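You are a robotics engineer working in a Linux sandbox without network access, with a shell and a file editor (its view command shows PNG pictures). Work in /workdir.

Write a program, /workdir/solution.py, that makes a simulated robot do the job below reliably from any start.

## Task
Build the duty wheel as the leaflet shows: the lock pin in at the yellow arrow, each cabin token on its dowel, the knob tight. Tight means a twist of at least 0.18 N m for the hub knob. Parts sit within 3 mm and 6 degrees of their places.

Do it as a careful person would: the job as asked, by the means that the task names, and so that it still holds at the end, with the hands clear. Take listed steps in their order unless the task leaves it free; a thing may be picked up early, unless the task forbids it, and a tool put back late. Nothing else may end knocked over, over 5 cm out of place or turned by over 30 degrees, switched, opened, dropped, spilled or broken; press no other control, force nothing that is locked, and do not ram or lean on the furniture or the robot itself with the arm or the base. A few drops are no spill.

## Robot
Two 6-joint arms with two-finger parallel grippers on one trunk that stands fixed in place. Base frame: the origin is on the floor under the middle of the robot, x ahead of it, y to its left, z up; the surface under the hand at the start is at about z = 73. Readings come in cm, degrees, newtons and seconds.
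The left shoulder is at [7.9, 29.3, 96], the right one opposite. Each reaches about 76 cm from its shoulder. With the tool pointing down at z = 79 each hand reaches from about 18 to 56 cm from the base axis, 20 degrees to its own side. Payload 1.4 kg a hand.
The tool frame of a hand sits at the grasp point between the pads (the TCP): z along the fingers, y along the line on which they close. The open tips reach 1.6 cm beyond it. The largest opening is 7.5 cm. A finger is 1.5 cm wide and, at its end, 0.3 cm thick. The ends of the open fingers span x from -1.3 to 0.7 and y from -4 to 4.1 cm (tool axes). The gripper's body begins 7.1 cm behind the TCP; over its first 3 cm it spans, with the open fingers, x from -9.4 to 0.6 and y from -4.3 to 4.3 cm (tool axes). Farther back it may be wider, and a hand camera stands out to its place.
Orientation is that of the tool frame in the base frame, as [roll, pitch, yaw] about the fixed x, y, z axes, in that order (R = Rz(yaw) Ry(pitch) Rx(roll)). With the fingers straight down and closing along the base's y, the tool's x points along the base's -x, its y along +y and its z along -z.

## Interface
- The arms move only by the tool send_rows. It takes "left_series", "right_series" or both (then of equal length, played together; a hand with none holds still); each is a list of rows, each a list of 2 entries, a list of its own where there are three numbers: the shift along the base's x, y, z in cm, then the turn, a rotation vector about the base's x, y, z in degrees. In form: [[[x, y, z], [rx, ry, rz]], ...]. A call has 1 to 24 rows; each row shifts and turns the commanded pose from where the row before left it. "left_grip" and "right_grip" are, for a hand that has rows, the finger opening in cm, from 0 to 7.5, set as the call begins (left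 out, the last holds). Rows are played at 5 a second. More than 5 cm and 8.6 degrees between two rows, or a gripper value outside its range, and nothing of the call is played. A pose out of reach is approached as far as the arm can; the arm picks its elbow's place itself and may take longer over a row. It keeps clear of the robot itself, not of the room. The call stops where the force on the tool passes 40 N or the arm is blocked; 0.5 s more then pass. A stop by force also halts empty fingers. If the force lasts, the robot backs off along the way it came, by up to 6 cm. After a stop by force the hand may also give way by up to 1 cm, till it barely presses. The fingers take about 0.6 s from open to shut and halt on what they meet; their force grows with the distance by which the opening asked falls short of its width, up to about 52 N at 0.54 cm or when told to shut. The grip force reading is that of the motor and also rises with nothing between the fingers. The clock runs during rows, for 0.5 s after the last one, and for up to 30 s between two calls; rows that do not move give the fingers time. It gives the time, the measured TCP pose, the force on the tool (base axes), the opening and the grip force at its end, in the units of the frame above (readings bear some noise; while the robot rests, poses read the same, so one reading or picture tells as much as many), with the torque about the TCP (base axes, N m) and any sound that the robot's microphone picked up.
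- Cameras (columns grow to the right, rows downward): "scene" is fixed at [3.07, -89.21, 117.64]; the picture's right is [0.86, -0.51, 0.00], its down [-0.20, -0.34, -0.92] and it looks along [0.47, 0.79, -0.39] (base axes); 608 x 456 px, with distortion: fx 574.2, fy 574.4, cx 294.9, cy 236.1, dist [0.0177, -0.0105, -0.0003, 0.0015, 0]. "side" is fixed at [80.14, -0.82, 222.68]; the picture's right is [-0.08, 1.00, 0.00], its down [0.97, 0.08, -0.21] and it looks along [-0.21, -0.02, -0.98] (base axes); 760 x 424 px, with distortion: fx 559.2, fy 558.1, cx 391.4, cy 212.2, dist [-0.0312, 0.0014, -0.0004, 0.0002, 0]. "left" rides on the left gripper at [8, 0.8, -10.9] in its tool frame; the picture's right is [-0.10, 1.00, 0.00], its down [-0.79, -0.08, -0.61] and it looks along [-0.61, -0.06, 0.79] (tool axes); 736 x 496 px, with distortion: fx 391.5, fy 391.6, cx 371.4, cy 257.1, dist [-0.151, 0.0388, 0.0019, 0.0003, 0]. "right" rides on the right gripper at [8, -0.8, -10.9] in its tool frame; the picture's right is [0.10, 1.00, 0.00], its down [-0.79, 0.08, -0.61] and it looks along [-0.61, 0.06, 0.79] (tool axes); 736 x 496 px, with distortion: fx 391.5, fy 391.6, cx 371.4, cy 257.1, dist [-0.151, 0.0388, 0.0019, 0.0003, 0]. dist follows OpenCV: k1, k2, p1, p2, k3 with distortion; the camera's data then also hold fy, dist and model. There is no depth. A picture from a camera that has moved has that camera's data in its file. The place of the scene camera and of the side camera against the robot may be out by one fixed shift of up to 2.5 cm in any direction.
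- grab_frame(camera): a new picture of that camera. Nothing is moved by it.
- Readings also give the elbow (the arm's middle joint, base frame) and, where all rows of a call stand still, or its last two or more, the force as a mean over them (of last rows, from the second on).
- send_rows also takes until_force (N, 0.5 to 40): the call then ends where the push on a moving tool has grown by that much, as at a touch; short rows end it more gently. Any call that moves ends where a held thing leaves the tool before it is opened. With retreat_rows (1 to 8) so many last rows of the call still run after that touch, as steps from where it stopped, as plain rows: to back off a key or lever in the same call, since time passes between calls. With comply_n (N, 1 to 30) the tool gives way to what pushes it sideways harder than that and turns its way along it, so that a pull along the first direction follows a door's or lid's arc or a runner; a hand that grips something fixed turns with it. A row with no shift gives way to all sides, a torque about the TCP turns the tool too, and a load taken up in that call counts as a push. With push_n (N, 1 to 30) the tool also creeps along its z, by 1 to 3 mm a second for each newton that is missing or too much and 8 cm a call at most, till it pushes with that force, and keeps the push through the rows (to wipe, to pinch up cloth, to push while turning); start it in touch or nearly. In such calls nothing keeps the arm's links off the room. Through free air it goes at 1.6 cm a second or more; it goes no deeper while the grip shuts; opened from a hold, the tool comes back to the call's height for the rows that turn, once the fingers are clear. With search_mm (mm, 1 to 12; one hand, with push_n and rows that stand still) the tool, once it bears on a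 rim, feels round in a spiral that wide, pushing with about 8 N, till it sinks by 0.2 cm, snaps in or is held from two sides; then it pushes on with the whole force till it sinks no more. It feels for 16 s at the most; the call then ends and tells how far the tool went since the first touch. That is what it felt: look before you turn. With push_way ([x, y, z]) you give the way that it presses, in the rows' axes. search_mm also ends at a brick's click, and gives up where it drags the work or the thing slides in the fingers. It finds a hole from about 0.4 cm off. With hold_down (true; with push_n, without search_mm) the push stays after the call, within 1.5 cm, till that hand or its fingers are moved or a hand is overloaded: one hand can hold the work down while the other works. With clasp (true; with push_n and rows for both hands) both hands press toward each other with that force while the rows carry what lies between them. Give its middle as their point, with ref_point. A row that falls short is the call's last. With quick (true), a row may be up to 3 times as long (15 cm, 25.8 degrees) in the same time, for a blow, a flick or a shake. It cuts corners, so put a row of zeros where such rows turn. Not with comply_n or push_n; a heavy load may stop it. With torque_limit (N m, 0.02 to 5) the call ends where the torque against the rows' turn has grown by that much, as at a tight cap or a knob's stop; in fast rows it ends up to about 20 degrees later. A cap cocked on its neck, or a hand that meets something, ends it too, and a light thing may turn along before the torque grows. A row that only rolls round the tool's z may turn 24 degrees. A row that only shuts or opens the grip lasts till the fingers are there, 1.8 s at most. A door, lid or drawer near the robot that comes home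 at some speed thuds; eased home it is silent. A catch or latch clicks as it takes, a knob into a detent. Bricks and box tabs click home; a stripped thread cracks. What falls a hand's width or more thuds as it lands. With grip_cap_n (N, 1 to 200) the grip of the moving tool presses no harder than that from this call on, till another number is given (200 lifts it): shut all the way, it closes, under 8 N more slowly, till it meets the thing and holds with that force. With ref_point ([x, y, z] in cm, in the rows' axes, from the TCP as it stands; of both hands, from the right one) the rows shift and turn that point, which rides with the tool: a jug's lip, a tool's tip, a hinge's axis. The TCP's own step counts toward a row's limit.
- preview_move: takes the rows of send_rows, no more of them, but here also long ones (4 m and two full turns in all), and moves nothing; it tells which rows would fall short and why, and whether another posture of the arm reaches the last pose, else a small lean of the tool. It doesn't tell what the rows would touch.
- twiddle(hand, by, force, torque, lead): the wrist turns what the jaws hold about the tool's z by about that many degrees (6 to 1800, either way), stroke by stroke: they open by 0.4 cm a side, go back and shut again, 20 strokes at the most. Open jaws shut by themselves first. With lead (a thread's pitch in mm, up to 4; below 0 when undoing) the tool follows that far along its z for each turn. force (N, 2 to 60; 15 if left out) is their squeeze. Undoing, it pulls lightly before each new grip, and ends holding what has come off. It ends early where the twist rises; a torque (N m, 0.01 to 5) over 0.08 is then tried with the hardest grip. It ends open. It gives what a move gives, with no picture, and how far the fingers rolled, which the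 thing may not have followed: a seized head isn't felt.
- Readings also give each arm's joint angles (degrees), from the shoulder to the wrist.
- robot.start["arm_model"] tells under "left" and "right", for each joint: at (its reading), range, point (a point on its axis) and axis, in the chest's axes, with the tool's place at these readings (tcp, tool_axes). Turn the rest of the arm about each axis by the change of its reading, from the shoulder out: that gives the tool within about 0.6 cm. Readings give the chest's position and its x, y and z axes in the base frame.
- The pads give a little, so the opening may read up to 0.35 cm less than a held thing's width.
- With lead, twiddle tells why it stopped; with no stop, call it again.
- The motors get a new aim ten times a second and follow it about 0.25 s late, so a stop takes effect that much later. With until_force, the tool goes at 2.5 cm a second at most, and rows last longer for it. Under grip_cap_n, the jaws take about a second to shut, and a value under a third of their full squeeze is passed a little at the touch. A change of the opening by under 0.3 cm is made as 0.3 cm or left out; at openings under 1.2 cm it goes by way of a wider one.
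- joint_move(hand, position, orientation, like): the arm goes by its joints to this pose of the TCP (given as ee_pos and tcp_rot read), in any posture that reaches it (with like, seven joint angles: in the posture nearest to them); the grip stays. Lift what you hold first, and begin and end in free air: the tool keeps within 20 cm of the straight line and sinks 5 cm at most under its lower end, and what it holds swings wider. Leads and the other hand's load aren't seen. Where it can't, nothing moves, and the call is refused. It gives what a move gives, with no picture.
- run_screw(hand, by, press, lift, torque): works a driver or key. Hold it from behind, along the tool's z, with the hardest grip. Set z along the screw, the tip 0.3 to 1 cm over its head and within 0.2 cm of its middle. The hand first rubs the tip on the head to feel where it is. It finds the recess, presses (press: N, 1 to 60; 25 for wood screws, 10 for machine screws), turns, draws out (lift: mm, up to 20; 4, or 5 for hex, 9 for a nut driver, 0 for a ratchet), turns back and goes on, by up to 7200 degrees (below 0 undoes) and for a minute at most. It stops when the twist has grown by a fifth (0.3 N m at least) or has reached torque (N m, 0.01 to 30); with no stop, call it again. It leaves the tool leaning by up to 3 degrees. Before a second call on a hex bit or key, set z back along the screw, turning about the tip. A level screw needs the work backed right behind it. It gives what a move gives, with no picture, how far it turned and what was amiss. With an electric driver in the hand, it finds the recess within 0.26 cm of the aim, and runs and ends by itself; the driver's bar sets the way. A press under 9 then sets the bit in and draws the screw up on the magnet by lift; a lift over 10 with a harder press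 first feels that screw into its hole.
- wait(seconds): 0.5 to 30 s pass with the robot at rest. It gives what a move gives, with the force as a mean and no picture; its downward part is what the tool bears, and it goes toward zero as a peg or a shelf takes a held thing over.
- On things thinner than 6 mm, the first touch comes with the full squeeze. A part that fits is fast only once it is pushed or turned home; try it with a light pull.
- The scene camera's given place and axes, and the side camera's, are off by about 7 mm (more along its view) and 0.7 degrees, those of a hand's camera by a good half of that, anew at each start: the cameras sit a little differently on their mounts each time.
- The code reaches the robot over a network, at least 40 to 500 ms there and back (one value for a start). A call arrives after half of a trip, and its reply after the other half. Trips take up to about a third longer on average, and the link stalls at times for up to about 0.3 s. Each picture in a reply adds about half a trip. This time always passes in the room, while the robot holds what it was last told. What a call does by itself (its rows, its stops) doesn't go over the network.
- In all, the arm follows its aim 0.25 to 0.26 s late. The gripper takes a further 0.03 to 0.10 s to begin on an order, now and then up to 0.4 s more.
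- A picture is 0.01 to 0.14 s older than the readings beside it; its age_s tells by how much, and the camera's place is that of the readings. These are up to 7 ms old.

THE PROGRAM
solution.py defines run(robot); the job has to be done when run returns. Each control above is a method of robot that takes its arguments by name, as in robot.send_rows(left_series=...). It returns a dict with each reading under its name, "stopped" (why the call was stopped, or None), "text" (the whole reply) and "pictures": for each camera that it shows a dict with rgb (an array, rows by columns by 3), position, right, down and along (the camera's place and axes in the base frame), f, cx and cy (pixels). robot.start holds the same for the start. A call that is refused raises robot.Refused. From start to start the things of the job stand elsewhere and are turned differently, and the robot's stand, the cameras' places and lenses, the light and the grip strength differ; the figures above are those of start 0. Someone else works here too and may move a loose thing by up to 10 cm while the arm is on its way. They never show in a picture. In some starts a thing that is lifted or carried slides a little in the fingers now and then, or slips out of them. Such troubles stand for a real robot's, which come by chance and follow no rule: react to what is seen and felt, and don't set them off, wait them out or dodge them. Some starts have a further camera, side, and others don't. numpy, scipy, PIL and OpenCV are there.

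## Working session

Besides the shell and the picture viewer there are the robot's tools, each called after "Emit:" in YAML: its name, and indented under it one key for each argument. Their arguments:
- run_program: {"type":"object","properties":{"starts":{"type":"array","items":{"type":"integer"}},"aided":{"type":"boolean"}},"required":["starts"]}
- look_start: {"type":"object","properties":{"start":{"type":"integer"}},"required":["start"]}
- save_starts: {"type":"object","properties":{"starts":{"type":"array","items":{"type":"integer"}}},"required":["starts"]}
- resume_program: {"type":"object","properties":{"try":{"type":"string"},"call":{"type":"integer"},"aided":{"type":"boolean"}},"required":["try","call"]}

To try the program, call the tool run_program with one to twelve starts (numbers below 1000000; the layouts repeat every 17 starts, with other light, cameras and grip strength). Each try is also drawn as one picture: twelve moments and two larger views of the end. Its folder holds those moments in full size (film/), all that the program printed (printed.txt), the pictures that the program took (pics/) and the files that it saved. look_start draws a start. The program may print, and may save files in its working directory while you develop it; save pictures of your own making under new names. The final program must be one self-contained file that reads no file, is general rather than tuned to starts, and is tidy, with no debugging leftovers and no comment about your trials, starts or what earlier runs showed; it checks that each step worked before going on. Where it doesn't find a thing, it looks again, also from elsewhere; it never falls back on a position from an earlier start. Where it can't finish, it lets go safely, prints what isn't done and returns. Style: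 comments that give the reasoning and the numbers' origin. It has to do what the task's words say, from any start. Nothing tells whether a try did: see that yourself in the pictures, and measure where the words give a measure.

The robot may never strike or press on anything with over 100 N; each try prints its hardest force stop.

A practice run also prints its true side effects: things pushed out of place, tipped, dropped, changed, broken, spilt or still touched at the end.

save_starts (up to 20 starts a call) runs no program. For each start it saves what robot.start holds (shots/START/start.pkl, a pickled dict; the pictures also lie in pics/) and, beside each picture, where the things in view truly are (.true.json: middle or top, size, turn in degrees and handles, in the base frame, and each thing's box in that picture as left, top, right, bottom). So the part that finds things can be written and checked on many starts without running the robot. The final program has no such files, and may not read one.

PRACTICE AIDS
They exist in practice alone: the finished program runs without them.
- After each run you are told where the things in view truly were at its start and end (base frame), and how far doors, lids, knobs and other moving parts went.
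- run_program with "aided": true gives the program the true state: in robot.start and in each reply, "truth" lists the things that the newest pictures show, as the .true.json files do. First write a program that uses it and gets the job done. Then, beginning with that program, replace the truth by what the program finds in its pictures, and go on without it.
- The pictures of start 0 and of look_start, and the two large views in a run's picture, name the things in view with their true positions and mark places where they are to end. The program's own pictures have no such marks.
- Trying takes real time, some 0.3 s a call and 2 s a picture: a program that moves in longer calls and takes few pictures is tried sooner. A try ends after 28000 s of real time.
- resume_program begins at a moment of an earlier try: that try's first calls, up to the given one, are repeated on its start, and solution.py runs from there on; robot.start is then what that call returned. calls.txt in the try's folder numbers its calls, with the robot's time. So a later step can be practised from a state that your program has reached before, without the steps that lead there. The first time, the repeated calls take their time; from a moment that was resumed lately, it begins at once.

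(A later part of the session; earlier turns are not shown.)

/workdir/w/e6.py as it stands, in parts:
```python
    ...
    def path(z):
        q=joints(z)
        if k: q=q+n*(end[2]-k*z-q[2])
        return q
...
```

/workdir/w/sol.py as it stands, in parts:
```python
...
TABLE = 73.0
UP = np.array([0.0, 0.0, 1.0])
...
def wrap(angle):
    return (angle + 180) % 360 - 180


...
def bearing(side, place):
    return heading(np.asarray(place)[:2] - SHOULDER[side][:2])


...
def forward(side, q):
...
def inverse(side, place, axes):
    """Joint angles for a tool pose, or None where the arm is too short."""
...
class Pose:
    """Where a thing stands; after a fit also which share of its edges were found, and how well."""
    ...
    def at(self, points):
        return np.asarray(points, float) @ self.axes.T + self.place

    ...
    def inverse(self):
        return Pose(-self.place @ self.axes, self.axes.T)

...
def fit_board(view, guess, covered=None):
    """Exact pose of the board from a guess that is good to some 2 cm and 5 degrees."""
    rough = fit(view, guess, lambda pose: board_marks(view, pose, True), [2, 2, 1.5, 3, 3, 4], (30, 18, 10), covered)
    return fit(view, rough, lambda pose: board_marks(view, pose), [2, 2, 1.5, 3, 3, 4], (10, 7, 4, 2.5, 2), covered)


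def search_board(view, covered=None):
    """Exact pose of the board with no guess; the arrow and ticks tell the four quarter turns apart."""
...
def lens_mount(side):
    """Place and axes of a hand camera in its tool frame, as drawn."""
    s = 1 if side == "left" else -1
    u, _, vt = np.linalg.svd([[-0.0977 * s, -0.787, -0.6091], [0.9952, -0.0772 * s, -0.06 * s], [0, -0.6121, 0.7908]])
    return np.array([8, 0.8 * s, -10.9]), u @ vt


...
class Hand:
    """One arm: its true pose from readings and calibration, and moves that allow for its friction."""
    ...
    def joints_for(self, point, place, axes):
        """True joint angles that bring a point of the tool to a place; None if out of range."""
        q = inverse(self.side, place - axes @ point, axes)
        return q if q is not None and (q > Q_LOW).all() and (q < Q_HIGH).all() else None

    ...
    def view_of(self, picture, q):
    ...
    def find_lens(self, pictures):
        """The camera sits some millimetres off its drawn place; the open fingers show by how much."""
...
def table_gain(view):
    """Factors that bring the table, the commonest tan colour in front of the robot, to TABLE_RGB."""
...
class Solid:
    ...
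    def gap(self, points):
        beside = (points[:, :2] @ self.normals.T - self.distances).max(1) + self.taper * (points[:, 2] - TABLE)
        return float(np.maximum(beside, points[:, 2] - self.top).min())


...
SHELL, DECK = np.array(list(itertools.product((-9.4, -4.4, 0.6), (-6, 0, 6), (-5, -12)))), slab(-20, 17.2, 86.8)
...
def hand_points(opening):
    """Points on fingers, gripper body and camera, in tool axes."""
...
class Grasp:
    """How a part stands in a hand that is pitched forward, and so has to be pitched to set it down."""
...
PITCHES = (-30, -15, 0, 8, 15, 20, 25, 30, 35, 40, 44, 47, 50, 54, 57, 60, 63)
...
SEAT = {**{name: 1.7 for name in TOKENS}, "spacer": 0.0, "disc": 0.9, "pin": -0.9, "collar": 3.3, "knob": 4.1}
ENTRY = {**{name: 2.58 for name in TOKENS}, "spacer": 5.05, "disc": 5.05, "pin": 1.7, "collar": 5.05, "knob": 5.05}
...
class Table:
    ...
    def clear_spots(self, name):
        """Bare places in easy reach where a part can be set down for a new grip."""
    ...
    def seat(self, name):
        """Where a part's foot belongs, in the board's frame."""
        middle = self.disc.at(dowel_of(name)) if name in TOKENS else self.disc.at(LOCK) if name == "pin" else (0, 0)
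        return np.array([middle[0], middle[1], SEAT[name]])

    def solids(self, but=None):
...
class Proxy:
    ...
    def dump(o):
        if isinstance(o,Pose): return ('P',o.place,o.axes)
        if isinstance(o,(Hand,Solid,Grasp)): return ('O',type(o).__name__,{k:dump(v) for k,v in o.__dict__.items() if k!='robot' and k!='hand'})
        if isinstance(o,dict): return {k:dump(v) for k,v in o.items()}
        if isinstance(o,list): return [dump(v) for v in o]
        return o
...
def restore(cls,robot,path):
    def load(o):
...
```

```bash
cd /workdir; cat > w/t30.py <<'EOF'
import sys; sys.path.insert(0,'w')
from sol import *
def why(g,place,yaw,solids,opening,rise):
    axes=g.axes(yaw)
    low=g.hand.joints_for(g.foot,place,axes)
    if low is None: return 'reach'
    if g.hand.joints_for(g.foot, place + rise * UP, axes) is None: return 'reachup'
    points = (hand_points(opening) - g.foot) @ axes.T + place
    points[:, 2] -= 0.7 * (hand_points(opening)[:, 2] < -4)
    gaps=[s.gap(points) for s in solids]; k=int(np.argmin(gaps))
    if gaps[k]<0.05: return f'solid{k}'
    if points[:,2].min()<TABLE-0.3: return 'table'
    if DECK.gap(Pose(*forward(g.hand.side, low - g.hand.offsets)).at(SHELL)) < 0: return 'deck'
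    return 'ok'
for n,name in ((39,'spacer'),(48,'spacer'),(42,'orange'),(49,'orange'),(50,'yellow'),(45,'pin')):
    job=restore(Job,None,f'runs/028_start{n}/state_put_{name}9.pkl')
    start=job.loose[name].place; seat=job.board.at(job.seat(name)); solids=job.solids(name)
    print('==',n,name,start,seat,'offs',[h.offsets for h in job.hands], 'spots',len(job.clear_spots(name)))
    print({k:v.place for k,v in job.loose.items()})
    for label,place in (('take',start),('put',seat)):
        for hand in job.hands:
            out=[]
            for pitch in PITCHES:
                g=Grasp(hand,name,pitch)
                c=collections.Counter(why(g,place,y,solids,g.opening if label=='take' else g.width+1.1,g.rise if label=='take' else ENTRY[name]-SEAT[name]+2) for y in bearing(hand.side,place)+np.r_[-100:101:10,-15:16:10])
                c.pop('reach',None)
                if c: out.append(f'{pitch}:'+','.join(f'{k}{v if k=="ok" else ""}' for k,v in c.items()))
            print(label,hand.side,' '.join(out))
EOF
python w/t30.py
```

```text
== 39 spacer [70.5  37.7  72.39] [50.81  7.95 74.4 ] offs [array([-0.37, -0.04,  0.67,  3.03,  2.56, -0.67]), array([0.18, 0.07, 0.32, 2.56, 1.37, 2.69])] spots 8
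{'spacer': array([70.5 , 37.7 , 72.39]), 'disc': array([ 43.5 , -26.71,  72.95]), 'pin': array([ 68.11, -14.09,  72.78]), 'blue': array([40.45, 44.01, 72.87]), 'yellow': array([49.92, 28.19, 72.93]), 'red': array([23.58, 45.65, 72.77]), 'green': array([30.4 , 33.18, 72.79]), 'purple': array([53.86, 46.72, 72.81]), 'orange': array([37.63, 34.26, 72.56]), 'collar': array([53.78, 37.16, 72.92]), 'knob': array([61.03, 52.3 , 72.68])}
take left 40:table 44:table 47:table,solid13 50:table,solid13 54:table,solid13 57:solid14,solid11,table,solid13,solid2 60:solid14,solid11,table,solid13,solid2 63:solid14,solid11,table,solid13,solid2
take right 
put left -30:ok4 -15:ok4,reachup 0:ok8,reachup 8:ok25 15:ok25 20:ok25 25:reachup,ok23 30:reachup,ok23 35:ok23 40:reachup,ok21 44:reachup,ok21 47:reachup,ok21 50:reachup,solid2 54:solid2 57:solid2 60:solid2 63:solid2
put right 25:reachup,ok5 30:ok13 35:ok15 40:reachup,ok15 44:ok17 47:ok17 50:solid2 54:solid2 57:solid2 60:solid2 63:solid2
== 48 spacer [65.67 29.99 72.32] [53.99 -6.12 74.4 ] offs [array([ 1.44, -0.11,  0.67, -2.28, -2.57, -0.22]), array([-0.73, -0.19, -0.23, -2.53,  1.53,  1.64])] spots 8
{'spacer': array([65.67, 29.99, 72.32]), 'disc': array([ 49.07, -36.36,  72.92]), 'pin': array([ 69.94, -24.22,  72.67]), 'blue': array([38.98, 26.61, 72.41]), 'yellow': array([53.51, 15.58, 72.86]), 'red': array([45.36, 36.55, 72.36]), 'green': array([33.09, 14.59, 72.52]), 'purple': array([55.59, 32.48, 72.4 ]), 'orange': array([47.23, 24.58, 72.32]), 'collar': array([25.95,  7.72, 73.  ]), 'knob': array([63.97, 17.49, 72.79])}
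take left 25:table,reachup 30:table 35:table 40:table 44:table,solid8 47:table,solid8 50:table,solid8 54:table,solid8 57:table,solid8 60:table,solid12,solid8 63:table,solid12,solid8
take right 
put left 30:reachup,ok9 35:ok13 40:ok15 44:ok15 47:reachup,ok15 50:solid2 54:solid2 57:solid2 60:solid2 63:solid2
put right -30:reachup -15:reachup 0:reachup 15:reachup,ok13 20:reachup,ok17 25:reachup,ok19 30:reachup,ok19 35:reachup,ok19 40:reachup,ok19 44:reachup,ok19 47:reachup,ok19 50:reachup,solid2 54:solid2 57:solid2 60:solid2 63:solid2
== 42 orange [46.47 31.86 72.09] [55.41  0.35 76.1 ] offs [array([ 0.41, -0.07,  0.79,  2.48, -0.96, -0.39]), array([-0.16,  1.02, -0.28,  4.07, -1.57,  0.53])] spots 8
{'orange': array([46.47, 31.86, 72.09]), 'collar': array([68.02, 25.05, 72.68]), 'knob': array([59.04, 33.25, 73.02])}
take left -30:table -15:table 0:table 8:table 15:table 20:table 25:table 30:table 35:table 40:table 44:table 47:table 50:table 54:table 57:table 60:table 63:table
take right 
put left 25:reachup,ok11 30:ok15 35:ok17 40:ok17 44:ok15,solid13 47:ok15,solid13 50:ok15,solid13 54:ok12,solid9 57:reachup,ok3,solid2,solid9,solid4 60:ok4,solid2,solid9 63:table,solid2,solid9
put right 25:reachup,ok10,solid10 30:ok13,solid10 35:reachup,ok13,solid10 40:ok15,solid10 44:ok9,solid13,solid10 47:ok8,solid13,solid10 50:ok7,solid13,solid10 54:ok2,solid9,solid10 57:solid2,solid4,solid9,solid10 60:solid2,solid9 63:solid2,solid9
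== 49 orange [55.17 12.79 71.3 ] [ 57.99 -12.75  76.1 ] offs [array([-3.87,  2.5 , -4.69, -3.52,  1.79, -0.4 ]), array([-4.96, -0.26,  0.65,  2.32,  0.68,  0.14])] spots 8
{'collar': array([44.08, 14.88, 73.15]), 'knob': array([57.63, 19.41, 71.59]), 'orange': array([55.17, 12.79, 71.3 ])}
take left -30:table,solid6 -15:table 0:table 8:table 15:table 20:table 25:table 30:table 35:reachup,table 40:table,solid2 44:table,solid2 47:table,solid2 50:table,solid2 54:table,solid2 57:table,solid2 60:table,solid2 63:table,solid6,solid5,solid2
take right 40:table,solid2 44:table,solid2 47:table,solid2 50:table,solid2 54:table,solid2 57:table,solid2 60:table,solid2 63:solid5,table,solid2
put left 44:reachup,ok3 47:ok9 50:ok11 54:ok9,solid9 57:ok1,solid2,solid9,solid4 60:ok1,solid2,solid9 63:table,solid2,solid9
put right 15:reachup,ok3 20:reachup,ok14,solid10 25:reachup,ok15,solid10 30:ok17,solid10 35:ok16,solid10 40:ok16,solid10 44:ok10,solid13,solid10 47:ok11,solid13,solid10 50:ok9,solid13,solid10 54:ok3,solid9,solid10 57:solid2,solid9,solid10 60:solid2,solid9 63:solid2,solid9
== 50 yellow [54.3   6.98 71.66] [36.72 -9.97 76.1 ] offs [array([-1.45,  0.22,  0.18, -2.11,  1.37, -2.31]), array([-0.62, -0.38,  0.15,  0.74, -1.07, -0.19])] spots 8
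{'yellow': array([54.3 ,  6.98, 71.66]), 'red': array([26.81, 25.27, 72.57]), 'green': array([33.26,  9.08, 72.94]), 'purple': array([55.84, 36.79, 72.4 ]), 'orange': array([41.47, 10.73, 73.01]), 'collar': array([32.66, 16.24, 72.92]), 'knob': array([69.86, 29.03, 72.18])}
take left -30:table -15:table 0:table 15:reachup,table 20:table 25:table 30:table 35:table 40:table,solid8,solid2 44:table,solid8,solid2 47:table,solid8,solid2 50:table,solid8,solid2 54:table,solid8,solid2 57:table,solid8,solid2 60:table,solid8,solid2 63:table,solid8,solid2
take right 30:reachup,table 35:table 40:solid8,table,solid2 44:solid8,table,solid2 47:solid8,table,solid2 50:solid8,table,solid2 54:solid8,table,solid2 57:solid8,table,solid2 60:solid8,table,solid2 63:solid8,table,solid2
put left -30:ok4 -15:ok4 0:ok8,reachup 8:ok25 15:ok25 20:ok25 25:reachup,ok23 30:ok23 35:ok23 40:ok23 44:reachup,ok21 47:ok21 50:ok21 54:ok21 57:solid2,ok12 60:solid2,ok12 63:solid2,table
put right -30:ok12,reachup -15:ok25 0:ok25 8:ok25 15:ok25 20:ok25 25:ok25 30:ok25 35:ok23 40:ok23 44:ok23 47:ok23 50:ok21 54:ok14,solid13 57:ok1,solid2,solid13 60:ok1,solid2,solid13 63:solid2,solid13
== 45 pin [ 76.27 -11.64  72.49] [66.51 -3.58 73.5 ] offs [array([ 2.65,  0.02,  0.83,  3.57, -0.33,  1.63]), array([ 2.2 , -0.  , -0.42, -1.37, -0.74, -0.14])] spots 8
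{'pin': array([ 76.27, -11.64,  72.49]), 'blue': array([41.25, 25.29, 72.58]), 'yellow': array([50.15, 17.11, 72.82]), 'red': array([25.77, 33.18, 72.43]), 'green': array([34.72, 17.74, 72.66]), 'purple': array([58.13, 45.13, 72.73]), 'orange': array([57.6 , 21.48, 72.84]), 'collar': array([33.07,  9.6 , 72.99]), 'knob': array([44.46, 33.09, 72.38])}
take left 
take right 60:solid15,solid2 63:solid15,solid2
put left 50:ok5,reachup 54:ok9 57:ok2,solid15 60:ok2,solid15 63:reachup,solid2,solid15
put right 44:ok9 47:ok11 50:ok11 54:ok13 57:solid15,ok1 60:solid15,ok1 63:solid15,solid2
```

```bash
cd /workdir; head -c 1500 runs/028_start49/calls.txt; ls runs/028_start49/pics | head; ls shots | tr '\n' ' '; cat runs/028_start49/pics/*004*.json | head -30; ls w | tr '\n' ' '; sed -n 1,200p w/mock.py | head -150
```

```text
1 0.1 s grab_frame
2 2.9 s send_rows
3 7.9 s send_rows
4 8.0 s grab_frame
5 10.6 s send_rows
6 10.7 s grab_frame
7 13.3 s send_rows
8 13.4 s grab_frame
9 16.4 s send_rows
10 16.5 s grab_frame
11 18.9 s send_rows
12 19.0 s grab_frame
13 21.6 s send_rows
14 21.6 s grab_frame
15 25.3 s send_rows
16 25.3 s grab_frame
17 28.0 s send_rows
18 28.0 s grab_frame
19 31.7 s send_rows
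20 31.7 s grab_frame
21 34.3 s send_rows
22 34.4 s grab_frame
23 37.8 s send_rows
24 37.9 s grab_frame
25 41.0 s send_rows
26 41.0 s grab_frame
27 44.2 s send_rows
28 48.1 s send_rows
29 48.2 s grab_frame
30 51.0 s send_rows
31 51.1 s grab_frame
32 53.9 s send_rows
33 54.0 s grab_frame
34 56.8 s send_rows
35 56.9 s grab_frame
36 59.3 s send_rows
37 59.4 s grab_frame
38 62.0 s send_rows
39 62.1 s grab_frame
40 65.1 s send_rows
41 65.2 s grab_frame
42 67.6 s send_rows
43 67.7 s grab_frame
44 72.0 s send_rows
45 72.0 s grab_frame
46 74.5 s send_rows
47 74.5 s grab_frame
48 77.4 s send_rows
49 77.5 s grab_frame
50 80.7 s send_rows
51 92.3 s send_rows
52 92.3 s grab_frame
53 95.7 s send_rows
54 95.8 s grab_frame
55 99.2 s send_rows
56 99.3 s grab_frame
57 100.7 s send_rows
58 102.9 s send_rows
59 106.5 s send_rows
60 106.6 s grab_frame
61 110.0 s send_rows
62 110.1 s grab_frame
63 113.5 s send_rows
64 113.5 s grab_frame
65 116.9 s send_rows
66 117.0 s grab_frame
67 120.7 s send_rows
68 120.8 s grab_frame
69 122.8 s send_rows
70 122.8 s grab_frame
71 125.6 s send_rows
72 125.7 s grab_frame
73 127.1 s send_rows
74000_left.json
000_left.png
000_right.json
000_right.png
000_scene.json
000_scene.png
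000_side.json
000_side.png
001_scene.json
001_scene.png
0 1 10 11 12 13 14 15 16 2 3 4 5 6 7 8 9 __pycache__ a.png b.png build.sh c.png cal.pkl dev.py e1.py e2.py e3.py e4.py e5.py e6.py e7.py e8.py e9.py ed.py fits.pkl harness.py kin0.py last.sh mock.py mont.py off.py px.pkl raw.py sol.py t1.py t10.py t11.py t12.py t13.py t14.py t15.py t16.py t17.py t18.py t19.py t2.py t20.py t21.py t22.py t23.py t24.py t25.py t26.py t27.py t28.py t29.py t3.py t30.py t4.py t5.py t6.py t7.py t8.py t9.py vis.py zoom.py """Crude stand-in for the robot, only for catching logic errors offline."""
import sys,os,runpy,pickle,json,glob,time
import numpy as np, cv2
sys.path.insert(0,'/workdir/w')
import sol as S
from sol import Pose,forward,inverse,turn,turn_of,rot_z,lathe,PROFILE,TOKENS,UP,Rotation,norm,wrap
NAMES={'duty board':'board','spacer ring':'spacer','brass collar':'collar','dowel disc':'disc','lock pin':'pin','hub knob':'knob','pin holder':'holder',**{f'{c} cabin token':c for c in TOKENS}}
RGB=dict(blue=(35,55,100),yellow=(170,130,15),red=(130,28,18),green=(35,90,38),purple=(75,40,85),orange=(170,75,12),spacer=(38,30,22),knob=(36,30,24),collar=(90,52,8),pin=(140,32,24))
class Refused(Exception): pass
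class Mock:
    Refused=Refused
    def __init__(s,n,trouble=0):
        s.rng=np.random.default_rng(n); s.st=pickle.load(open(f'/workdir/shots/{n%17}/start.pkl','rb')); s.P={}; s.t=0; s.trouble=trouble; s.events=[]
        for f in glob.glob(f'/workdir/shots/{n%17}/pics/*.true.json'):
            for t in json.load(open(f))['things']: s.P[NAMES[t['name']]]=Pose([*t['centre'][:2],t['foot_top_z'][0]],rot_z(t['yaw']))
        s.P['board'].place[2]=74.4; s.first={k:Pose(v.place,v.axes) for k,v in s.P.items()}; s.A={}; s.turns=0
        class R: start=s.st
        for h in('left','right'):
            q=S.Hand(R,h).read; s.A[h]=dict(q=q,cmd=forward(h,q),off=s.rng.normal(0,1,6),w=7.5,held=None,lens=S.lens_mount(h)[0]+s.rng.normal(0,.3,3))
        s.start={**s.reply(),'pictures':{c:s.picture(c) for c in('scene','left','right')}}
    def tool(s,h,q=None): return Pose(*forward(h,(s.A[h]['q'] if q is None else q)+s.A[h]['off']))
    def reply(s):
        r=dict(stopped=None,text='',t=s.t)
        for h,a in s.A.items():
            q=a['q']; g=1 if h=='right' else -1; p,R=forward(h,q)
            r.update({h+'_ee_pos':p.round(2).tolist(),h+'_tcp_rot':Rotation.from_matrix(R).as_euler('xyz',degrees=True).round(1).tolist(),h+'_joint angles':np.round([g*q[0],q[1],0,q[2],q[3],90-g*q[4],-g*q[5]],1).tolist(),
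                h+'_grip_width':round(a['w'],2),h+'_grasp_force':35. if a['held'] or a['w']<.1 else 0.,h+'_ft_force':[0,0,0],h+'_wrist_torque':[0,0,getattr(s,'T',0)],h+'_mean force':[0,0,0]})
        return r
    def on(s,n): return norm(s.P[n].place[:2]-s.P['board'].place[:2])<.3 and s.P[n].place[2]<79.4
    def support(s,n,p):
        B=s.P['board']; D=s.P['disc']; d=norm(p[:2]-B.place[:2]); top=74.4+.9*(n!='spacer' and s.on('spacer'))
        if n in TOKENS or n=='pin':
            if norm(p[:2]-D.place[:2])<10:
                for peg in ([D.at(S.dowel_of(k)) for k in TOKENS] if n!='pin' else [D.at(S.LOCK)]):
                    e=norm(p[:2]-peg[:2]); inside=s.P[n].place[2]<D.place[2]+(1.6 if n!='pin' else .7)
                    if e<.17 or (inside and e<.9):
                        if n!='pin': return D.place[2]+.8,peg
                        return (73.5 if norm(p[:2]-B.at(S.LOCK)[:2])<.3 else 74.4),peg
                    if e<2.3 and n!='pin': return D.place[2]+1.68,None
                return D.place[2]+.8,None
        elif d<.16 or (s.P[n].place[2]<79.35 and d<.9):
            z=dict(spacer=74.4,disc=top,collar=77.7,knob=max(79.2-.125*s.turns/360,78.5))[n]; return z,B.place
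        elif d<PROFILE[n][0][0]+.3: return 79.45,None
        return (74.4 if np.abs(B.local(p)[:2]).max()<15 else 73.),None
    def gap(s,h,q):
        a=s.A[h]; T=s.tool(h,q); g=T.at(S.FINGER[3]*[1,0,1])[2]-73
        if a['held']:
            n,H=a['held']; p=T.at(H.place); g=min(g,p[2]-s.support(n,p)[0])
        return g
    def step(s,h):
        a=s.A[h]; qc=inverse(h,*a['cmd'])
        if qc is None: s.events.append('out of reach'); return
        e=qc-a['q']; d=np.where(e>0,S.FRICTION[1],S.FRICTION[-1])*s.rng.normal(1,.04,6)
        m=np.sign(e)*np.maximum(np.abs(e)-d,0); q=a['q']+m*np.where(np.abs(m)>1,.9,.6); g0=s.gap(h,a['q'])
        for _ in range(3):
            g=s.gap(h,q)
            if g>=min(g0,0)-1e-3 or g<-3: break
            J=S.jacobian(h,q+a['off'],S.TIP); q=q+np.linalg.solve(J+1e-6*np.eye(6),[0,0,min(g0,0)-g,0,0,0])
        a['q']=q
        if a['w']<.1 and not a['held']:
            tip=s.tool(h).at(S.TIP); old=a.get('tip',tip); a['tip']=tip
            for n in TOKENS+['spacer','collar','knob']:
                if norm(old[:2]-s.P[n].place[:2])<PROFILE[n][0][0] and tip[2]<s.P[n].place[2]+S.HEIGHT[n]: s.P[n].place[:2]+=(tip-old)[:2]
        if a['held']:
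            n,H=a['held']; new=s.tool(h)*H
            if n=='knob' and s.on('knob'):
                dy=wrap(s.P[n].yaw-new.yaw)
                if s.turns+dy>2000 and dy>0: s.events.append('knob tight'); s.T=.45; a['held']=(n,s.tool(h).inverse()*Pose(new.place,s.P[n].axes)); return
                s.turns+=dy
                if s.turns>60: new.place[:2]=s.P['board'].place[:2]
            s.P[n]=new
            if s.trouble and new.place[2]>77 and not s.on(n) and s.rng.random()<.002*s.trouble:
                if s.rng.random()<.4: s.events.append('drop '+n); s.drop(h); a['w']=0
                else: s.events.append('slip '+n); H.place+=s.rng.normal(0,.25,3)*[1,0,1]
    def drop(s,h):
        n,_=s.A[h]['held']; s.A[h]['held']=None; p=s.P[n].place.copy(); z,peg=s.support(n,p)
        if peg is not None: p[:2]=peg[:2]
        s.P[n]=Pose([*p[:2],z],rot_z(s.P[n].yaw))
    def grip(s,h,w):
        a=s.A[h]; T=s.tool(h)
        if a['held']:
            if w>a['w']+.1: s.drop(h); a['w']=w
            return
        for n,P in s.P.items():
            if n in('board','holder'): continue
            W=S.Grasp.SIZES[n][0]; lo,hi={'disc':(.8,2.4),'pin':(2.6,5.5)}.get(n,(0,PROFILE[n][-1][1])); tip=T.at(S.TIP); c=T.local([*P.place[:2],tip[2]])
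            if w<W<a['w']+.1 and abs(c[0])<1 and abs(c[2]-1.6)<1 and abs(c[1])<(a['w']-W)/2+.15 and lo-.1<tip[2]-P.place[2]<hi+.2:
                H=T.inverse()*P; H.place[1]-=c[1]; a['held']=(n,H); a['w']=W-.1; s.P[n]=T*H; return
        a['w']=w
    def send_rows(s,**k):
        for h in s.A:
            rows=k.get(h+'_series')
            if rows is None: continue
            if not 1<=len(rows)<=24 or any(norm(r[0])>5 or norm(r[1])>8.6 for r in rows): raise Refused('rows')
            if h+'_grip' in k: s.grip(h,k[h+'_grip'])
            a=s.A[h]
            for d,w in rows: a['cmd']=(a['cmd'][0]+d,turn(w)@a['cmd'][1]); s.step(h)
            s.step(h); s.step(h); s.step(h); n=len(rows)
        s.t+=n/5+.8
        return s.reply()
    def joint_move(s,hand,position,orientation,like=None):
        s.A[hand]['cmd']=(np.array(position),Rotation.from_euler('xyz',orientation,degrees=True).as_matrix()); s.step(hand); return s.reply()
    def wait(s,seconds): s.t+=seconds; return s.reply()
    def grab_frame(s,camera): s.t+=.4; return dict(pictures={camera:s.picture(camera)},t=s.t)
    def picture(s,c):
        pic=dict(s.st['pictures'][c]); h,w=pic['rgb'].shape[:2]
        if c=='scene': v=S.View(pic,np.array(pic['position']),np.c_[pic['right'],pic['down'],pic['along']])
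        else: T=s.tool(c); v=S.View(pic,T.at(s.A[c]['lens']),T.axes@S.lens_mount(c)[1])
        im=np.zeros((h*2,w*2,3),np.uint8); im[:]=(125,100,65)
        def poly(X,col,hull=True,dense=1):
            X=np.array(X,float)
            if dense>1: X=np.vstack([np.linspace(a,b,dense,endpoint=False) for a,b in zip(X,np.roll(X,-1,0))])
            z=(X-v.place)@v.axes[:,2]; X=X[z>.8]
            if len(X)<3: return
            p=np.int32((v.project(X)*2+.5)*16)
            cv2.fillPoly(im,[cv2.convexHull(p) if hull else p],col,cv2.LINE_8,4)
        B=s.P['board']; F=s.first['board'].place; sq=np.array([[15,15,0],[-15,15,0],[-15,-15,0],[15,-15,0.]]); x=F[0]+21
        poly([[x,F[1]-21,73],[x,F[1]+21,73],[x+14,F[1]+21,99],[x+14,F[1]-21,99]],(190,185,175),False,20)
        for a,b in zip(sq,np.roll(sq,-1,0)): poly(B.at([a,b,b-[0,0,1.4],a-[0,0,1.4]]),(25,38,30),False,30)
        poly(B.at(sq),(45,65,52),False,30); poly(B.at([[0,10.42,0],[1.8,14.38,0],[-1.8,14.38,0]]),(190,145,25))
        for k in range(6):
            Q=rot_z(60*k); poly(B.at(S.circle(.6,0,16,(Q@S.LOCK)[:2])[0]),(18,22,18))
            if k: poly(B.at(np.array([[.08,10.26,0],[.08,14.6,0],[-.08,14.6,0],[-.08,10.26,0]])@Q.T),(190,180,150))
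        items=[]
        def add(X,col,extra=(),bias=0): items.append((norm(X.mean(0)-v.place)+bias,X,col,extra))
        D=s.P['disc']
        if s.on('spacer') and s.P['spacer'].place[2]<74.7: poly(s.P['spacer'].at(lathe(PROFILE['spacer'])),RGB['spacer'])
        top=max([0]+[s.P[n].place[2]+dz-74.4 for n,dz in(('spacer',.9),('disc',2.4),('collar',.8),('knob',2.2)) if s.on(n)])
        def disc():
            for a in range(0,360,5): poly(D.at([rot_z(a+d)@[10,0,z] for d in(0,5) for z in(0,.8)]),(95,85,68))
            poly(D.at(S.circle(10,.8,180)[0]),(205,180,140),False); poly(D.at(S.circle(1.04,.8,24,S.LOCK[:2])[0]),(160,40,30)); poly(D.at(S.circle(.6,.8,24,S.LOCK[:2])[0]),(50,45,35))
            for n in TOKENS: poly(D.at(lathe(S.DOWEL,S.dowel_of(n)[:2])),(160,115,70))
            add(D.at(lathe(S.HUB)),(170,120,72),[(D.at(S.circle(.54,2.4,20)[0]),(40,28,15))],1)
        if D.place[2]<78: disc()
        if top<5. and D.place[2]<78: add(B.at(lathe([(.45,top),(.4,5.05)])),(70,80,65),bias=-1)
        for n,P in s.P.items():
            if n=='holder': add(P.at([[x,y,z] for x in(-3,3) for y in(-2.5,2.5) for z in(0,3.2)]),(62,32,16),bias=3)
            elif n in RGB and not(n=='spacer' and s.on(n) and P.place[2]<74.7):
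                add(P.at(lathe(PROFILE[n])),RGB[n],[(P.at(S.circle(.54,PROFILE[n][-1][1],20)[0]),(20,16,10))] if n in('spacer','collar') else ())
                if n=='pin' and P.place[2]+2.5>(D.place[2]+.8 if norm(P.place[:2]-D.place[:2])<10 else 0): add(P.at(lathe([(.45,max(0,D.place[2]+.8-P.place[2]) if norm(P.place[:2]-D.place[:2])<10 else 0),(.45,2.6)])),(85,72,50),bias=3)
        if D.place[2]>=78:
            for _,X,col,ex in sorted(items,key=lambda i:-i[0]): poly(X,col)
            items.clear(); disc()
        for _,X,col,ex in sorted(items,key=lambda i:-i[0]):
            poly(X,col)
            for e in ex: poly(*e)
        if c!='scene':
            C=np.vstack([S.FINGER[::-1],[[.4,2.6,-4.8],[.4,2.7,-6.5],[.4,-.1,-6.5],[-8,0,-6.5]]])
            for g in(1,-1):
                for idx in([1,2,3,4],[0,1,4,5,8],[0,5,6,7,8,9]): poly(T.at((C+[0,s.A[c]['w']/2,0])*[1,g,1])[idx],(40,38,38))cat: 'runs/028_start49/pics/*004*.json': No such file or directory
```

Emit:
save_starts:
  starts: [34,35,36,39,42,44,45,46,47,48,49,50]

```text
shots/34: start.pkl, pics/000_scene.true.json, pics/000_right.true.json, pics/000_left.true.json, pics/000_side.true.json
shots/35: start.pkl, pics/000_scene.true.json, pics/000_right.true.json, pics/000_left.true.json, pics/000_side.true.json
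shots/36: start.pkl, pics/000_scene.true.json, pics/000_right.true.json, pics/000_left.true.json, pics/000_side.true.json
shots/39: start.pkl, pics/000_scene.true.json, pics/000_right.true.json, pics/000_left.true.json, pics/000_side.true.json
shots/42: start.pkl, pics/000_scene.true.json, pics/000_right.true.json, pics/000_left.true.json, pics/000_side.true.json
shots/44: start.pkl, pics/000_scene.true.json, pics/000_right.true.json, pics/000_left.true.json, pics/000_side.true.json
shots/45: start.pkl, pics/000_scene.true.json, pics/000_right.true.json, pics/000_left.true.json, pics/000_side.true.json
shots/46: start.pkl, pics/000_scene.true.json, pics/000_right.true.json, pics/000_left.true.json, pics/000_side.true.json
shots/47: start.pkl, pics/000_scene.true.json, pics/000_right.true.json, pics/000_left.true.json, pics/000_side.true.json
shots/48: start.pkl, pics/000_scene.true.json, pics/000_right.true.json, pics/000_left.true.json, pics/000_side.true.json
shots/49: start.pkl, pics/000_scene.true.json, pics/000_right.true.json, pics/000_left.true.json, pics/000_side.true.json
shots/50: start.pkl, pics/000_scene.true.json, pics/000_right.true.json, pics/000_left.true.json, pics/000_side.true.json
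```

```bash
cd /workdir; ls runs/028_start49/pics | sed -n 9,40p | tr '\n' ' '; cat runs/028_start49/pics/002_left.json; echo; cat > w/truth.py <<'EOF'
import glob,json,numpy as np
NAMES={'duty board':'board','spacer ring':'spacer','brass collar':'collar','dowel disc':'disc','lock pin':'pin','hub knob':'knob','pin holder':'holder',**{f'{c} cabin token':c for c in ["blue", "yellow", "red", "green", "purple", "orange"]}}
def truth(n):
    T={}
    for f in glob.glob(f'/workdir/shots/{n}/pics/*.true.json'):
        for t in json.load(open(f))['things']: T[NAMES[t['name']]]=np.array([*t['centre'][:2],t['foot_top_z'][0],t['yaw']])
    return T
EOF
cat > w/t31.py <<'EOF'
import sys; sys.path.insert(0,'w')
from sol import *
from truth import truth
for n in [34,35,36,39,42,44,45,46,47,48,49,50]:
    job=restore(Job,None,f'runs/028_start{n}/state_put_spacer1.pkl'); T=truth(n)
    print('==',n,'board',job.board.place[:2]-T['board'][:2],'%.1f'%wrap(job.board.yaw-T['board'][3]), job.hands[0].offsets, job.hands[1].offsets)
    print('  ',' '.join(f"{k[:3]}{np.round(v.place-T[k][:3],1)}".replace(' ',',').replace(',,',',').replace('[,','[') for k,v in job.loose.items() if k in T))
EOF
python w/t31.py
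```

```text
001_scene.json 001_scene.png 005_left.json 005_left.png 007_left.json 007_left.png 010_left.json 010_left.png 012_left.json 012_left.png 015_left.json 015_left.png 017_left.json 017_left.png 020_left.json 020_left.png 022_left.json 022_left.png 025_left.json 025_left.png 027_left.json 027_left.png 030_left.json 030_left.png 032_left.json 032_left.png 036_right.json 036_right.png 039_right.json 039_right.png 041_right.json 041_right.png 
== 34 board [ 0.13 -0.57] 0.0 [ 0.09 -0.2   0.89 -0.82 -0.57  2.11] [-0.03 -0.56  0.65  0.17 -0.96  3.19]
   spa[0.2,-0.5,-0.4] dis[-0.5,-1.1,0.,] pin[0.3,-0.2,-0.4] blu[-0.4,-0.2,-0.5] yel[0.3,-0.1,-0.2] red[-0.3,-0.1,-0.5] gre[-0.1,0.1,0.,] pur[-0.5,-0.,-0.4] ora[0.4,0.3,-0.3] col[0.5,-0.5,0.,] kno[0.2,-0.3,-0.5]
== 35 board [-0.36  0.07] -0.0 [ 0.18 -0.24  0.53  1.13  0.48  2.12] [ 0.34  0.03  0.15  1.01 -0.66  2.9 ]
   spa[-0.1,0.1,-0.3] dis[-0.5,-0.4,-0.1] pin[-0.1,0.2,-0.4] blu[-0.9,0.3,-0.2] yel[-0.6,0.3,-0.2] red[-0.9,0.9,-0.4] gre[-0.5,-0.1,-0.1] pur[-0.3,0.,-0.2] ora[-0.3,0.2,0.,] col[-1.,,0.1,-0.,] kno[-0.2,0.3,-0.6]
== 36 board [-0.26 -0.25] -0.1 [-1.31 -0.13  0.32 -0.12  2.85 -1.11] [-1.29 -0.07  0.63  1.59  1.54  1.28]
   spa[0.3,0.,-0.1] dis[-1.2,-1.,-0.1] pin[0.,-0.3,-0.2] blu[-0.4,0.5,-0.1] yel[-0.1,-0.,-0.1] red[-0.,,0.1,-0.3] gre[-0.2,-0.2,-0.2] pur[-0.3,0.7,-0.4] ora[-0.3,0.6,-0.5] col[-0.5,-0.5,0.1] kno[-0.2,0.8,-0.7]
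== 39 board [-1.19  0.45] 0.6 [-0.37 -0.04  0.67  3.03  2.56 -0.67] [0.18 0.07 0.32 2.56 1.37 2.69]
   spa[-1.8,1.5,-0.6] dis[-1.,,0.3,-0.1] pin[-0.2,0.1,-0.2] blu[-2.,,1.1,-0.1] yel[-1.,,0.5,-0.1] red[-1.9,0.8,-0.2] gre[-1.7,0.5,-0.2] pur[-1.9,1.2,-0.2] ora[-1.8,0.9,-0.4] col[-1.9,1.2,-0.1] kno[-2.1,0.8,-0.3]
== 42 board [-1.03 -0.31] -0.4 [ 0.41 -0.07  0.79  2.48 -0.96 -0.39] [-0.16  1.02 -0.28  4.07 -1.57  0.53]
   spa[-0.6,-0.1,-0.1] dis[-1.9,-1.3,-0.3] pin[-1.8,-1.4,-0.9] blu[-1.5,0.4,-0.2] yel[-0.7,-0.4,0.1] red[-1.4,0.3,-0.5] gre[-1.5,0.3,-0.3] pur[-1.6,0.8,-0.3] ora[-1.6,0.9,-0.9] col[-1.1,-0.,-0.3] kno[-0.4,-0.1,0.,]
== 44 board [-0.45  0.36] 0.9 [ 1.    0.05  0.48  1.98 -0.62  0.4 ] [ 0.67 -0.27  0.68  0.43 -1.03  0.41]
   spa[-1.3,0.6,-0.2] dis[-0.4,-0.1,-0.3] pin[-0.2,0.4,-0.5] blu[-1.2,0.4,-0.2] yel[-0.8,0.3,0.1] red[-1.3,0.2,-0.1] gre[-1.2,0.4,-0.,] pur[-1.6,1.1,-0.2] ora[-0.6,0.6,-0.5] col[-1.6,0.9,0.,] kno[-1.5,1.4,-0.7]
== 45 board [0.11 1.97] 2.9 [ 2.65  0.02  0.83  3.57 -0.33  1.63] [ 2.2  -0.   -0.42 -1.37 -0.74 -0.14]
   spa[-0.2,1.1,-0.2] dis[1.3,1.1,0.1] pin[0.6,3.1,-0.5] blu[-2.,,2.,-0.4] yel[-0.8,1.8,-0.2] red[-2.1,1.,-0.6] gre[-1.6,1.6,-0.3] pur[-2.2,2.2,-0.3] ora[-0.9,2.,-0.2] col[-0.5,0.7,-0.,] kno[-2.3,2.4,-0.6]
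== 46 board [ 0.21 -0.01] 0.2 [ 0.08  0.04  0.18 -0.32 -0.54 -3.83] [-0.39 -0.56  0.85 -0.49  0.77  0.85]
   spa[0.4,0.,-0.4] dis[-0.,-0.3,-0.1] pin[0.1,-0.8,-0.6] blu[-0.2,0.6,-0.4] yel[0.5,-0.1,-0.1] red[-0.2,0.7,-0.2] gre[-0.1,0.2,-0.3] pur[-0.3,0.9,-0.2] ora[0.4,0.1,0.1] col[0.5,-0.1,-0.1] kno[-0.2,1.,-0.6]
== 47 board [ 0.36 -0.21] 0.1 [ 0.45  0.24 -0.11 -0.17 -0.92 -0.58] [-0.17  0.07 -0.2   0.16 -0.24  1.32]
   spa[0.8,-0.1,-0.,] dis[-0.2,-0.8,-0.,] pin[0.6,0.,-0.3] blu[0.1,0.3,-0.4] yel[0.5,0.,-0.1] red[-0.3,0.9,-0.3] gre[0.1,0.4,-0.4] pur[0.1,0.3,-0.2] ora[0.5,0.2,-0.1] col[0.3,0.1,0.1] kno[-0.1,0.8,-0.7]
== 48 board [ 1.49 -0.12] -0.2 [ 1.44 -0.11  0.67 -2.28 -2.57 -0.22] [-0.73 -0.19 -0.23 -2.53  1.53  1.64]
   spa[1.1,0.2,-0.7] dis[1.1,-0.9,-0.1] pin[2.1,-0.,-0.3] blu[0.6,-0.1,-0.6] yel[1.6,0.4,-0.1] red[0.4,0.7,-0.6] gre[0.8,0.3,-0.5] pur[0.3,0.8,-0.6] ora[0.8,0.3,-0.7] col[1.7,0.1,-0.,] kno[2.4,0.5,-0.2]
== 49 board [ 0.42 -3.53] -4.1 [-3.87  2.5  -4.69 -3.52  1.79 -0.4 ] [-4.96 -0.26  0.65  2.32  0.68  0.14]
   spa[1.1,-1.2,0.2] dis[-2.4,-3.,-0.,] pin[0.1,-4.9,-0.4] blu[1.9,-2.,-0.1] yel[2.7,-5.,,0.2] red[3.,-1.8,-0.,] gre[2.1,-3.,-0.1] pur[3.5,-2.5,-0.3] ora[2.7,-3.6,0.1] col[2.2,-2.5,0.2] kno[3.1,-3.3,-0.3]
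== 50 board [ 0.11 -0.58] -1.3 [-1.45  0.22  0.18 -2.11  1.37 -2.31] [-0.62 -0.38  0.15  0.74 -1.07 -0.19]
   spa[0.8,-1.3,-0.2] dis[-0.4,-0.9,0.2] pin[0.2,-0.8,-0.7] blu[0.2,0.,-0.5] yel[0.6,-0.6,-1.3] red[0.4,0.7,-0.4] gre[0.4,-0.5,-0.1] pur[0.3,0.2,-0.6] ora[0.7,-0.5,0.,] col[0.1,0.4,-0.1] kno[1.,-0.7,-0.8]cat: runs/028_start49/pics/002_left.json: No such file or directory
```

```bash
cd /workdir; cat runs/028_start49/pics/005_left.json; echo; head -3 runs/028_start49/trace.txt | cut -c1-300; ls runs/ | tr '\n' ' '; cat w/raw.py; nproc; free -g
```

```text
{"position": [35.37, 3.35, 103.49], "right": [0.7363, 0.6765, 0.0153], "down": [0.3654, -0.4164, 0.8325], "along": [0.5696, -0.6075, -0.5538], "f": 391.5, "cx": 371.4, "cy": 257.1, "fy": 391.6, "dist": [-0.151, 0.0388, 0.0019, 0.0003, 0], "model": "radial", "age_s": 0.037}
[50 81s] calibration 15 [0.13 0.11 0.08 0.25 0.3  0.16] [ 51.42 -14.93  74.4 ] -98.10
[50 81s] {'spacer': array([25.3 ,  4.71, 73.21]), 'disc': array([ 39.89, -45.65,  72.99]), 'pin': array([ 70.41, -20.76,  72.63]), 'blue': array([33.41,  7.44, 72.9 ]), 'yellow': array([65.39,  6.94, 73.24]), 'red': array([39.46, 22.8 , 72.96]), 'green': array([48.17,  7.4 , 72.94]), 'purple': array
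[50 81s] CHECKPOINT put_spacer1
002_start0 003_start0 004_start0 005_start0 006_start0 007_start0 007_start3 008_start0 009_start1 009_start12 009_start2 009_start4 009_start7 009_start9 010_start2 010_start7 010_start9 011_start2 011_start7 011_start9 012_start2 012_start7 012_start9 013_start2 013_start7 014_start2 015_start4 015_start7 016_start4 016_start7 017_start7 018_start7 019_start2 020_start4 020_start7 021_start4 021_start7 021_start9 022_start4 023_start4 024_start4 025_start11 026_start17 026_start23 026_start25 027_start25 028_start34 028_start35 028_start36 028_start39 028_start42 028_start44 028_start45 028_start46 028_start47 028_start48 028_start49 028_start50 import sys,pickle; sys.path.insert(0,'/workdir/w')
from sol import *
def raw(path):
    d=pickle.load(open(path,'rb')); h,w=d['pic']['rgb'].shape[:2]
    v=View(d['pic'],d['place'],d['axes'],d['gain'],np.float32(np.unpackbits(d['hidden'])[:h*w].reshape(h,w))); v.tool=Pose(*d['tool']); v.picture=d['pic']; v.gain=d['gain']
    return v
def crop(v,centre,half,scale,sets=(),gamma=.7):
    c=np.int32(v.project(centre)); x0,y0=max(c[0]-half,0),max(c[1]-half,0)
    im=np.uint8(255*((v.picture['rgb']*v.gain).clip(0,255)/255)**gamma)[y0:y0+2*half,x0:x0+2*half,::-1]
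    im=cv2.copyMakeBorder(im,0,2*half-im.shape[0],0,2*half-im.shape[1],cv2.BORDER_CONSTANT)
    im=cv2.resize(im,None,fx=scale,fy=scale,interpolation=cv2.INTER_CUBIC)
    for pts,col in zip(sets,[(0,255,0),(0,0,255),(255,0,255),(255,255,0)]*5):
        for p in (v.project(pts)-[x0,y0]+.5)*scale-.5: cv2.circle(im,(int(round(p[0])),int(round(p[1]))),1,col,-1)
    return im
2
               total        used        free      shared  buff/cache   available
Mem:               3           0           3           0           0           3
Swap:              0           0           0
```

```bash
cd /workdir; cat > w/svy.py <<'EOF'
import sys,glob,json,pickle; sys.path.insert(0,'/workdir/w')
from sol import *
from truth import truth
def load_shots(run,n):
    st=pickle.load(open(f'/workdir/shots/{n}/start.pkl','rb'))
    class R: start=st
    hands=[Hand(R,'left'),Hand(R,'right')]; shots={'left':[],'right':[]}
    calls=[l.split() for l in open(f'/workdir/runs/{run}/calls.txt')]
    count=sum(c[-1]=='grab_frame' for c in calls[:50])-1
    fs=[f for f in sorted(glob.glob(f'/workdir/runs/{run}/pics/*.json')) if '000_' not in f and 'scene' not in f][:count]
    for f in fs:
        side='left' if 'left' in f else 'right'; p=json.load(open(f)); p['rgb']=cv2.imread(f[:-4]+'png')[:,:,::-1].copy()
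        u,_,vt=np.linalg.svd(np.c_[p['right'],p['down'],p['along']]); cam=Pose(p['position'],u@vt)
        tool=cam*Pose(*lens_mount(side)).inverse()
        shots[side].append((p,inverse(side,tool.place,tool.axes)))
    return hands,shots
if __name__=='__main__':
    out={}
    for n in [34,35,36,39,42,44,45,46,47,48,49,50]:
        hands,shots=load_shots(f'028_start{n}',n); T=truth(n); S=[]
        for hand in hands:
            own=[hand.view_of(p,q) for p,q in shots[hand.side]]
            hand.find_lens([v.picture for v in own]); hand.gain = hand.gain * np.median([table_gain(view) for view in own], axis=0)
            board=None
            for k,view in enumerate(own):
                view = hand.view_of(view.picture, view.read)
                seen = fit_board(view, board) if board else search_board(view)
                if seen and seen.share > 0.8 and seen.count > 200:
                    board = seen; S.append(dict(side=hand.side,k=k,read=view.read,seen=(view.tool.inverse()*seen).__dict__,spread=seen.spread,count=seen.count,share=seen.share,lens=hand.lens_place))
        out[n]=dict(S=S,T=T); print(n,len(S),[ (s['side'][0],s['k']) for s in S],[h.lens_place-lens_mount(h.side)[0] for h in hands],flush=True)
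    pickle.dump(out,open('w/svy.pkl','wb'))
EOF
time python w/svy.py
```

```text
34 10 [('l', 0), ('l', 1), ('l', 5), ('r', 0), ('r', 2), ('r', 3), ('r', 4), ('r', 5), ('r', 6), ('r', 7)] [array([-0.59,  0.15,  0.28]), array([ 0.39,  0.02, -0.44])]
35 17 [('l', 0), ('l', 1), ('l', 2), ('l', 3), ('l', 4), ('l', 5), ('l', 6), ('l', 9), ('l', 10), ('l', 11), ('r', 0), ('r', 1), ('r', 2), ('r', 3), ('r', 4), ('r', 5), ('r', 6)] [array([ 0.24,  0.01, -0.66]), array([ 0.08,  0.13, -0.42])]
36 13 [('l', 0), ('l', 1), ('l', 2), ('l', 3), ('l', 4), ('l', 5), ('l', 10), ('r', 0), ('r', 1), ('r', 2), ('r', 3), ('r', 4), ('r', 5)] [array([-1.  ,  0.01,  1.08]), array([ 0.05, -0.23,  0.25])]
39 18 [('l', 0), ('l', 1), ('l', 2), ('l', 3), ('l', 4), ('l', 5), ('l', 6), ('l', 9), ('l', 10), ('l', 11), ('r', 0), ('r', 1), ('r', 2), ('r', 3), ('r', 4), ('r', 5), ('r', 6), ('r', 7)] [array([-0.77, -0.11,  1.  ]), array([-0.19,  0.41,  1.33])]
42 12 [('l', 0), ('l', 1), ('l', 2), ('l', 3), ('l', 4), ('l', 5), ('r', 0), ('r', 1), ('r', 2), ('r', 3), ('r', 4), ('r', 5)] [array([-0.1 , -0.26, -0.28]), array([-0.26,  0.02,  0.25])]
44 17 [('l', 0), ('l', 1), ('l', 2), ('l', 3), ('l', 4), ('l', 5), ('l', 6), ('l', 9), ('l', 10), ('l', 11), ('r', 0), ('r', 1), ('r', 2), ('r', 3), ('r', 4), ('r', 5), ('r', 6)] [array([-0.04, -0.13, -0.05]), array([-0.4 , -0.18, -0.29])]
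45 9 [('l', 10), ('l', 11), ('r', 0), ('r', 1), ('r', 2), ('r', 3), ('r', 4), ('r', 5), ('r', 6)] [array([-0.04,  0.2 ,  0.02]), array([-0.12,  0.06, -0.12])]
46 18 [('l', 0), ('l', 1), ('l', 2), ('l', 3), ('l', 4), ('l', 5), ('l', 6), ('l', 9), ('l', 10), ('l', 11), ('r', 0), ('r', 1), ('r', 2), ('r', 3), ('r', 4), ('r', 5), ('r', 6), ('r', 7)] [array([-0.39,  0.23,  0.13]), array([ 0.39,  0.07, -0.76])]
47 16 [('l', 0), ('l', 1), ('l', 2), ('l', 3), ('l', 4), ('l', 5), ('l', 9), ('l', 10), ('r', 0), ('r', 1), ('r', 2), ('r', 3), ('r', 4), ('r', 5), ('r', 6), ('r', 7)] [array([-0.49,  0.33,  0.22]), array([-0.19, -0.27, -0.14])]
48 11 [('l', 0), ('l', 1), ('l', 5), ('r', 0), ('r', 1), ('r', 2), ('r', 3), ('r', 4), ('r', 5), ('r', 7), ('r', 9)] [array([-0.27,  0.06,  0.64]), array([ 0.38,  0.14, -0.35])]
49 16 [('l', 0), ('l', 1), ('l', 2), ('l', 3), ('l', 4), ('l', 9), ('l', 10), ('r', 0), ('r', 1), ('r', 2), ('r', 3), ('r', 4), ('r', 5), ('r', 6), ('r', 7), ('r', 9)] [array([-0.57,  0.06,  0.  ]), array([0.16, 0.14, 0.14])]
50 16 [('l', 0), ('l', 1), ('l', 2), ('l', 3), ('l', 4), ('l', 5), ('l', 9), ('l', 10), ('r', 0), ('r', 1), ('r', 2), ('r', 3), ('r', 4), ('r', 5), ('r', 7), ('r', 9)] [array([ 0.1 , -0.04,  0.34]), array([-0.21, -0.37,  0.05])]
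real	0m32.879s
user	0m32.217s
sys	0m0.393s
```

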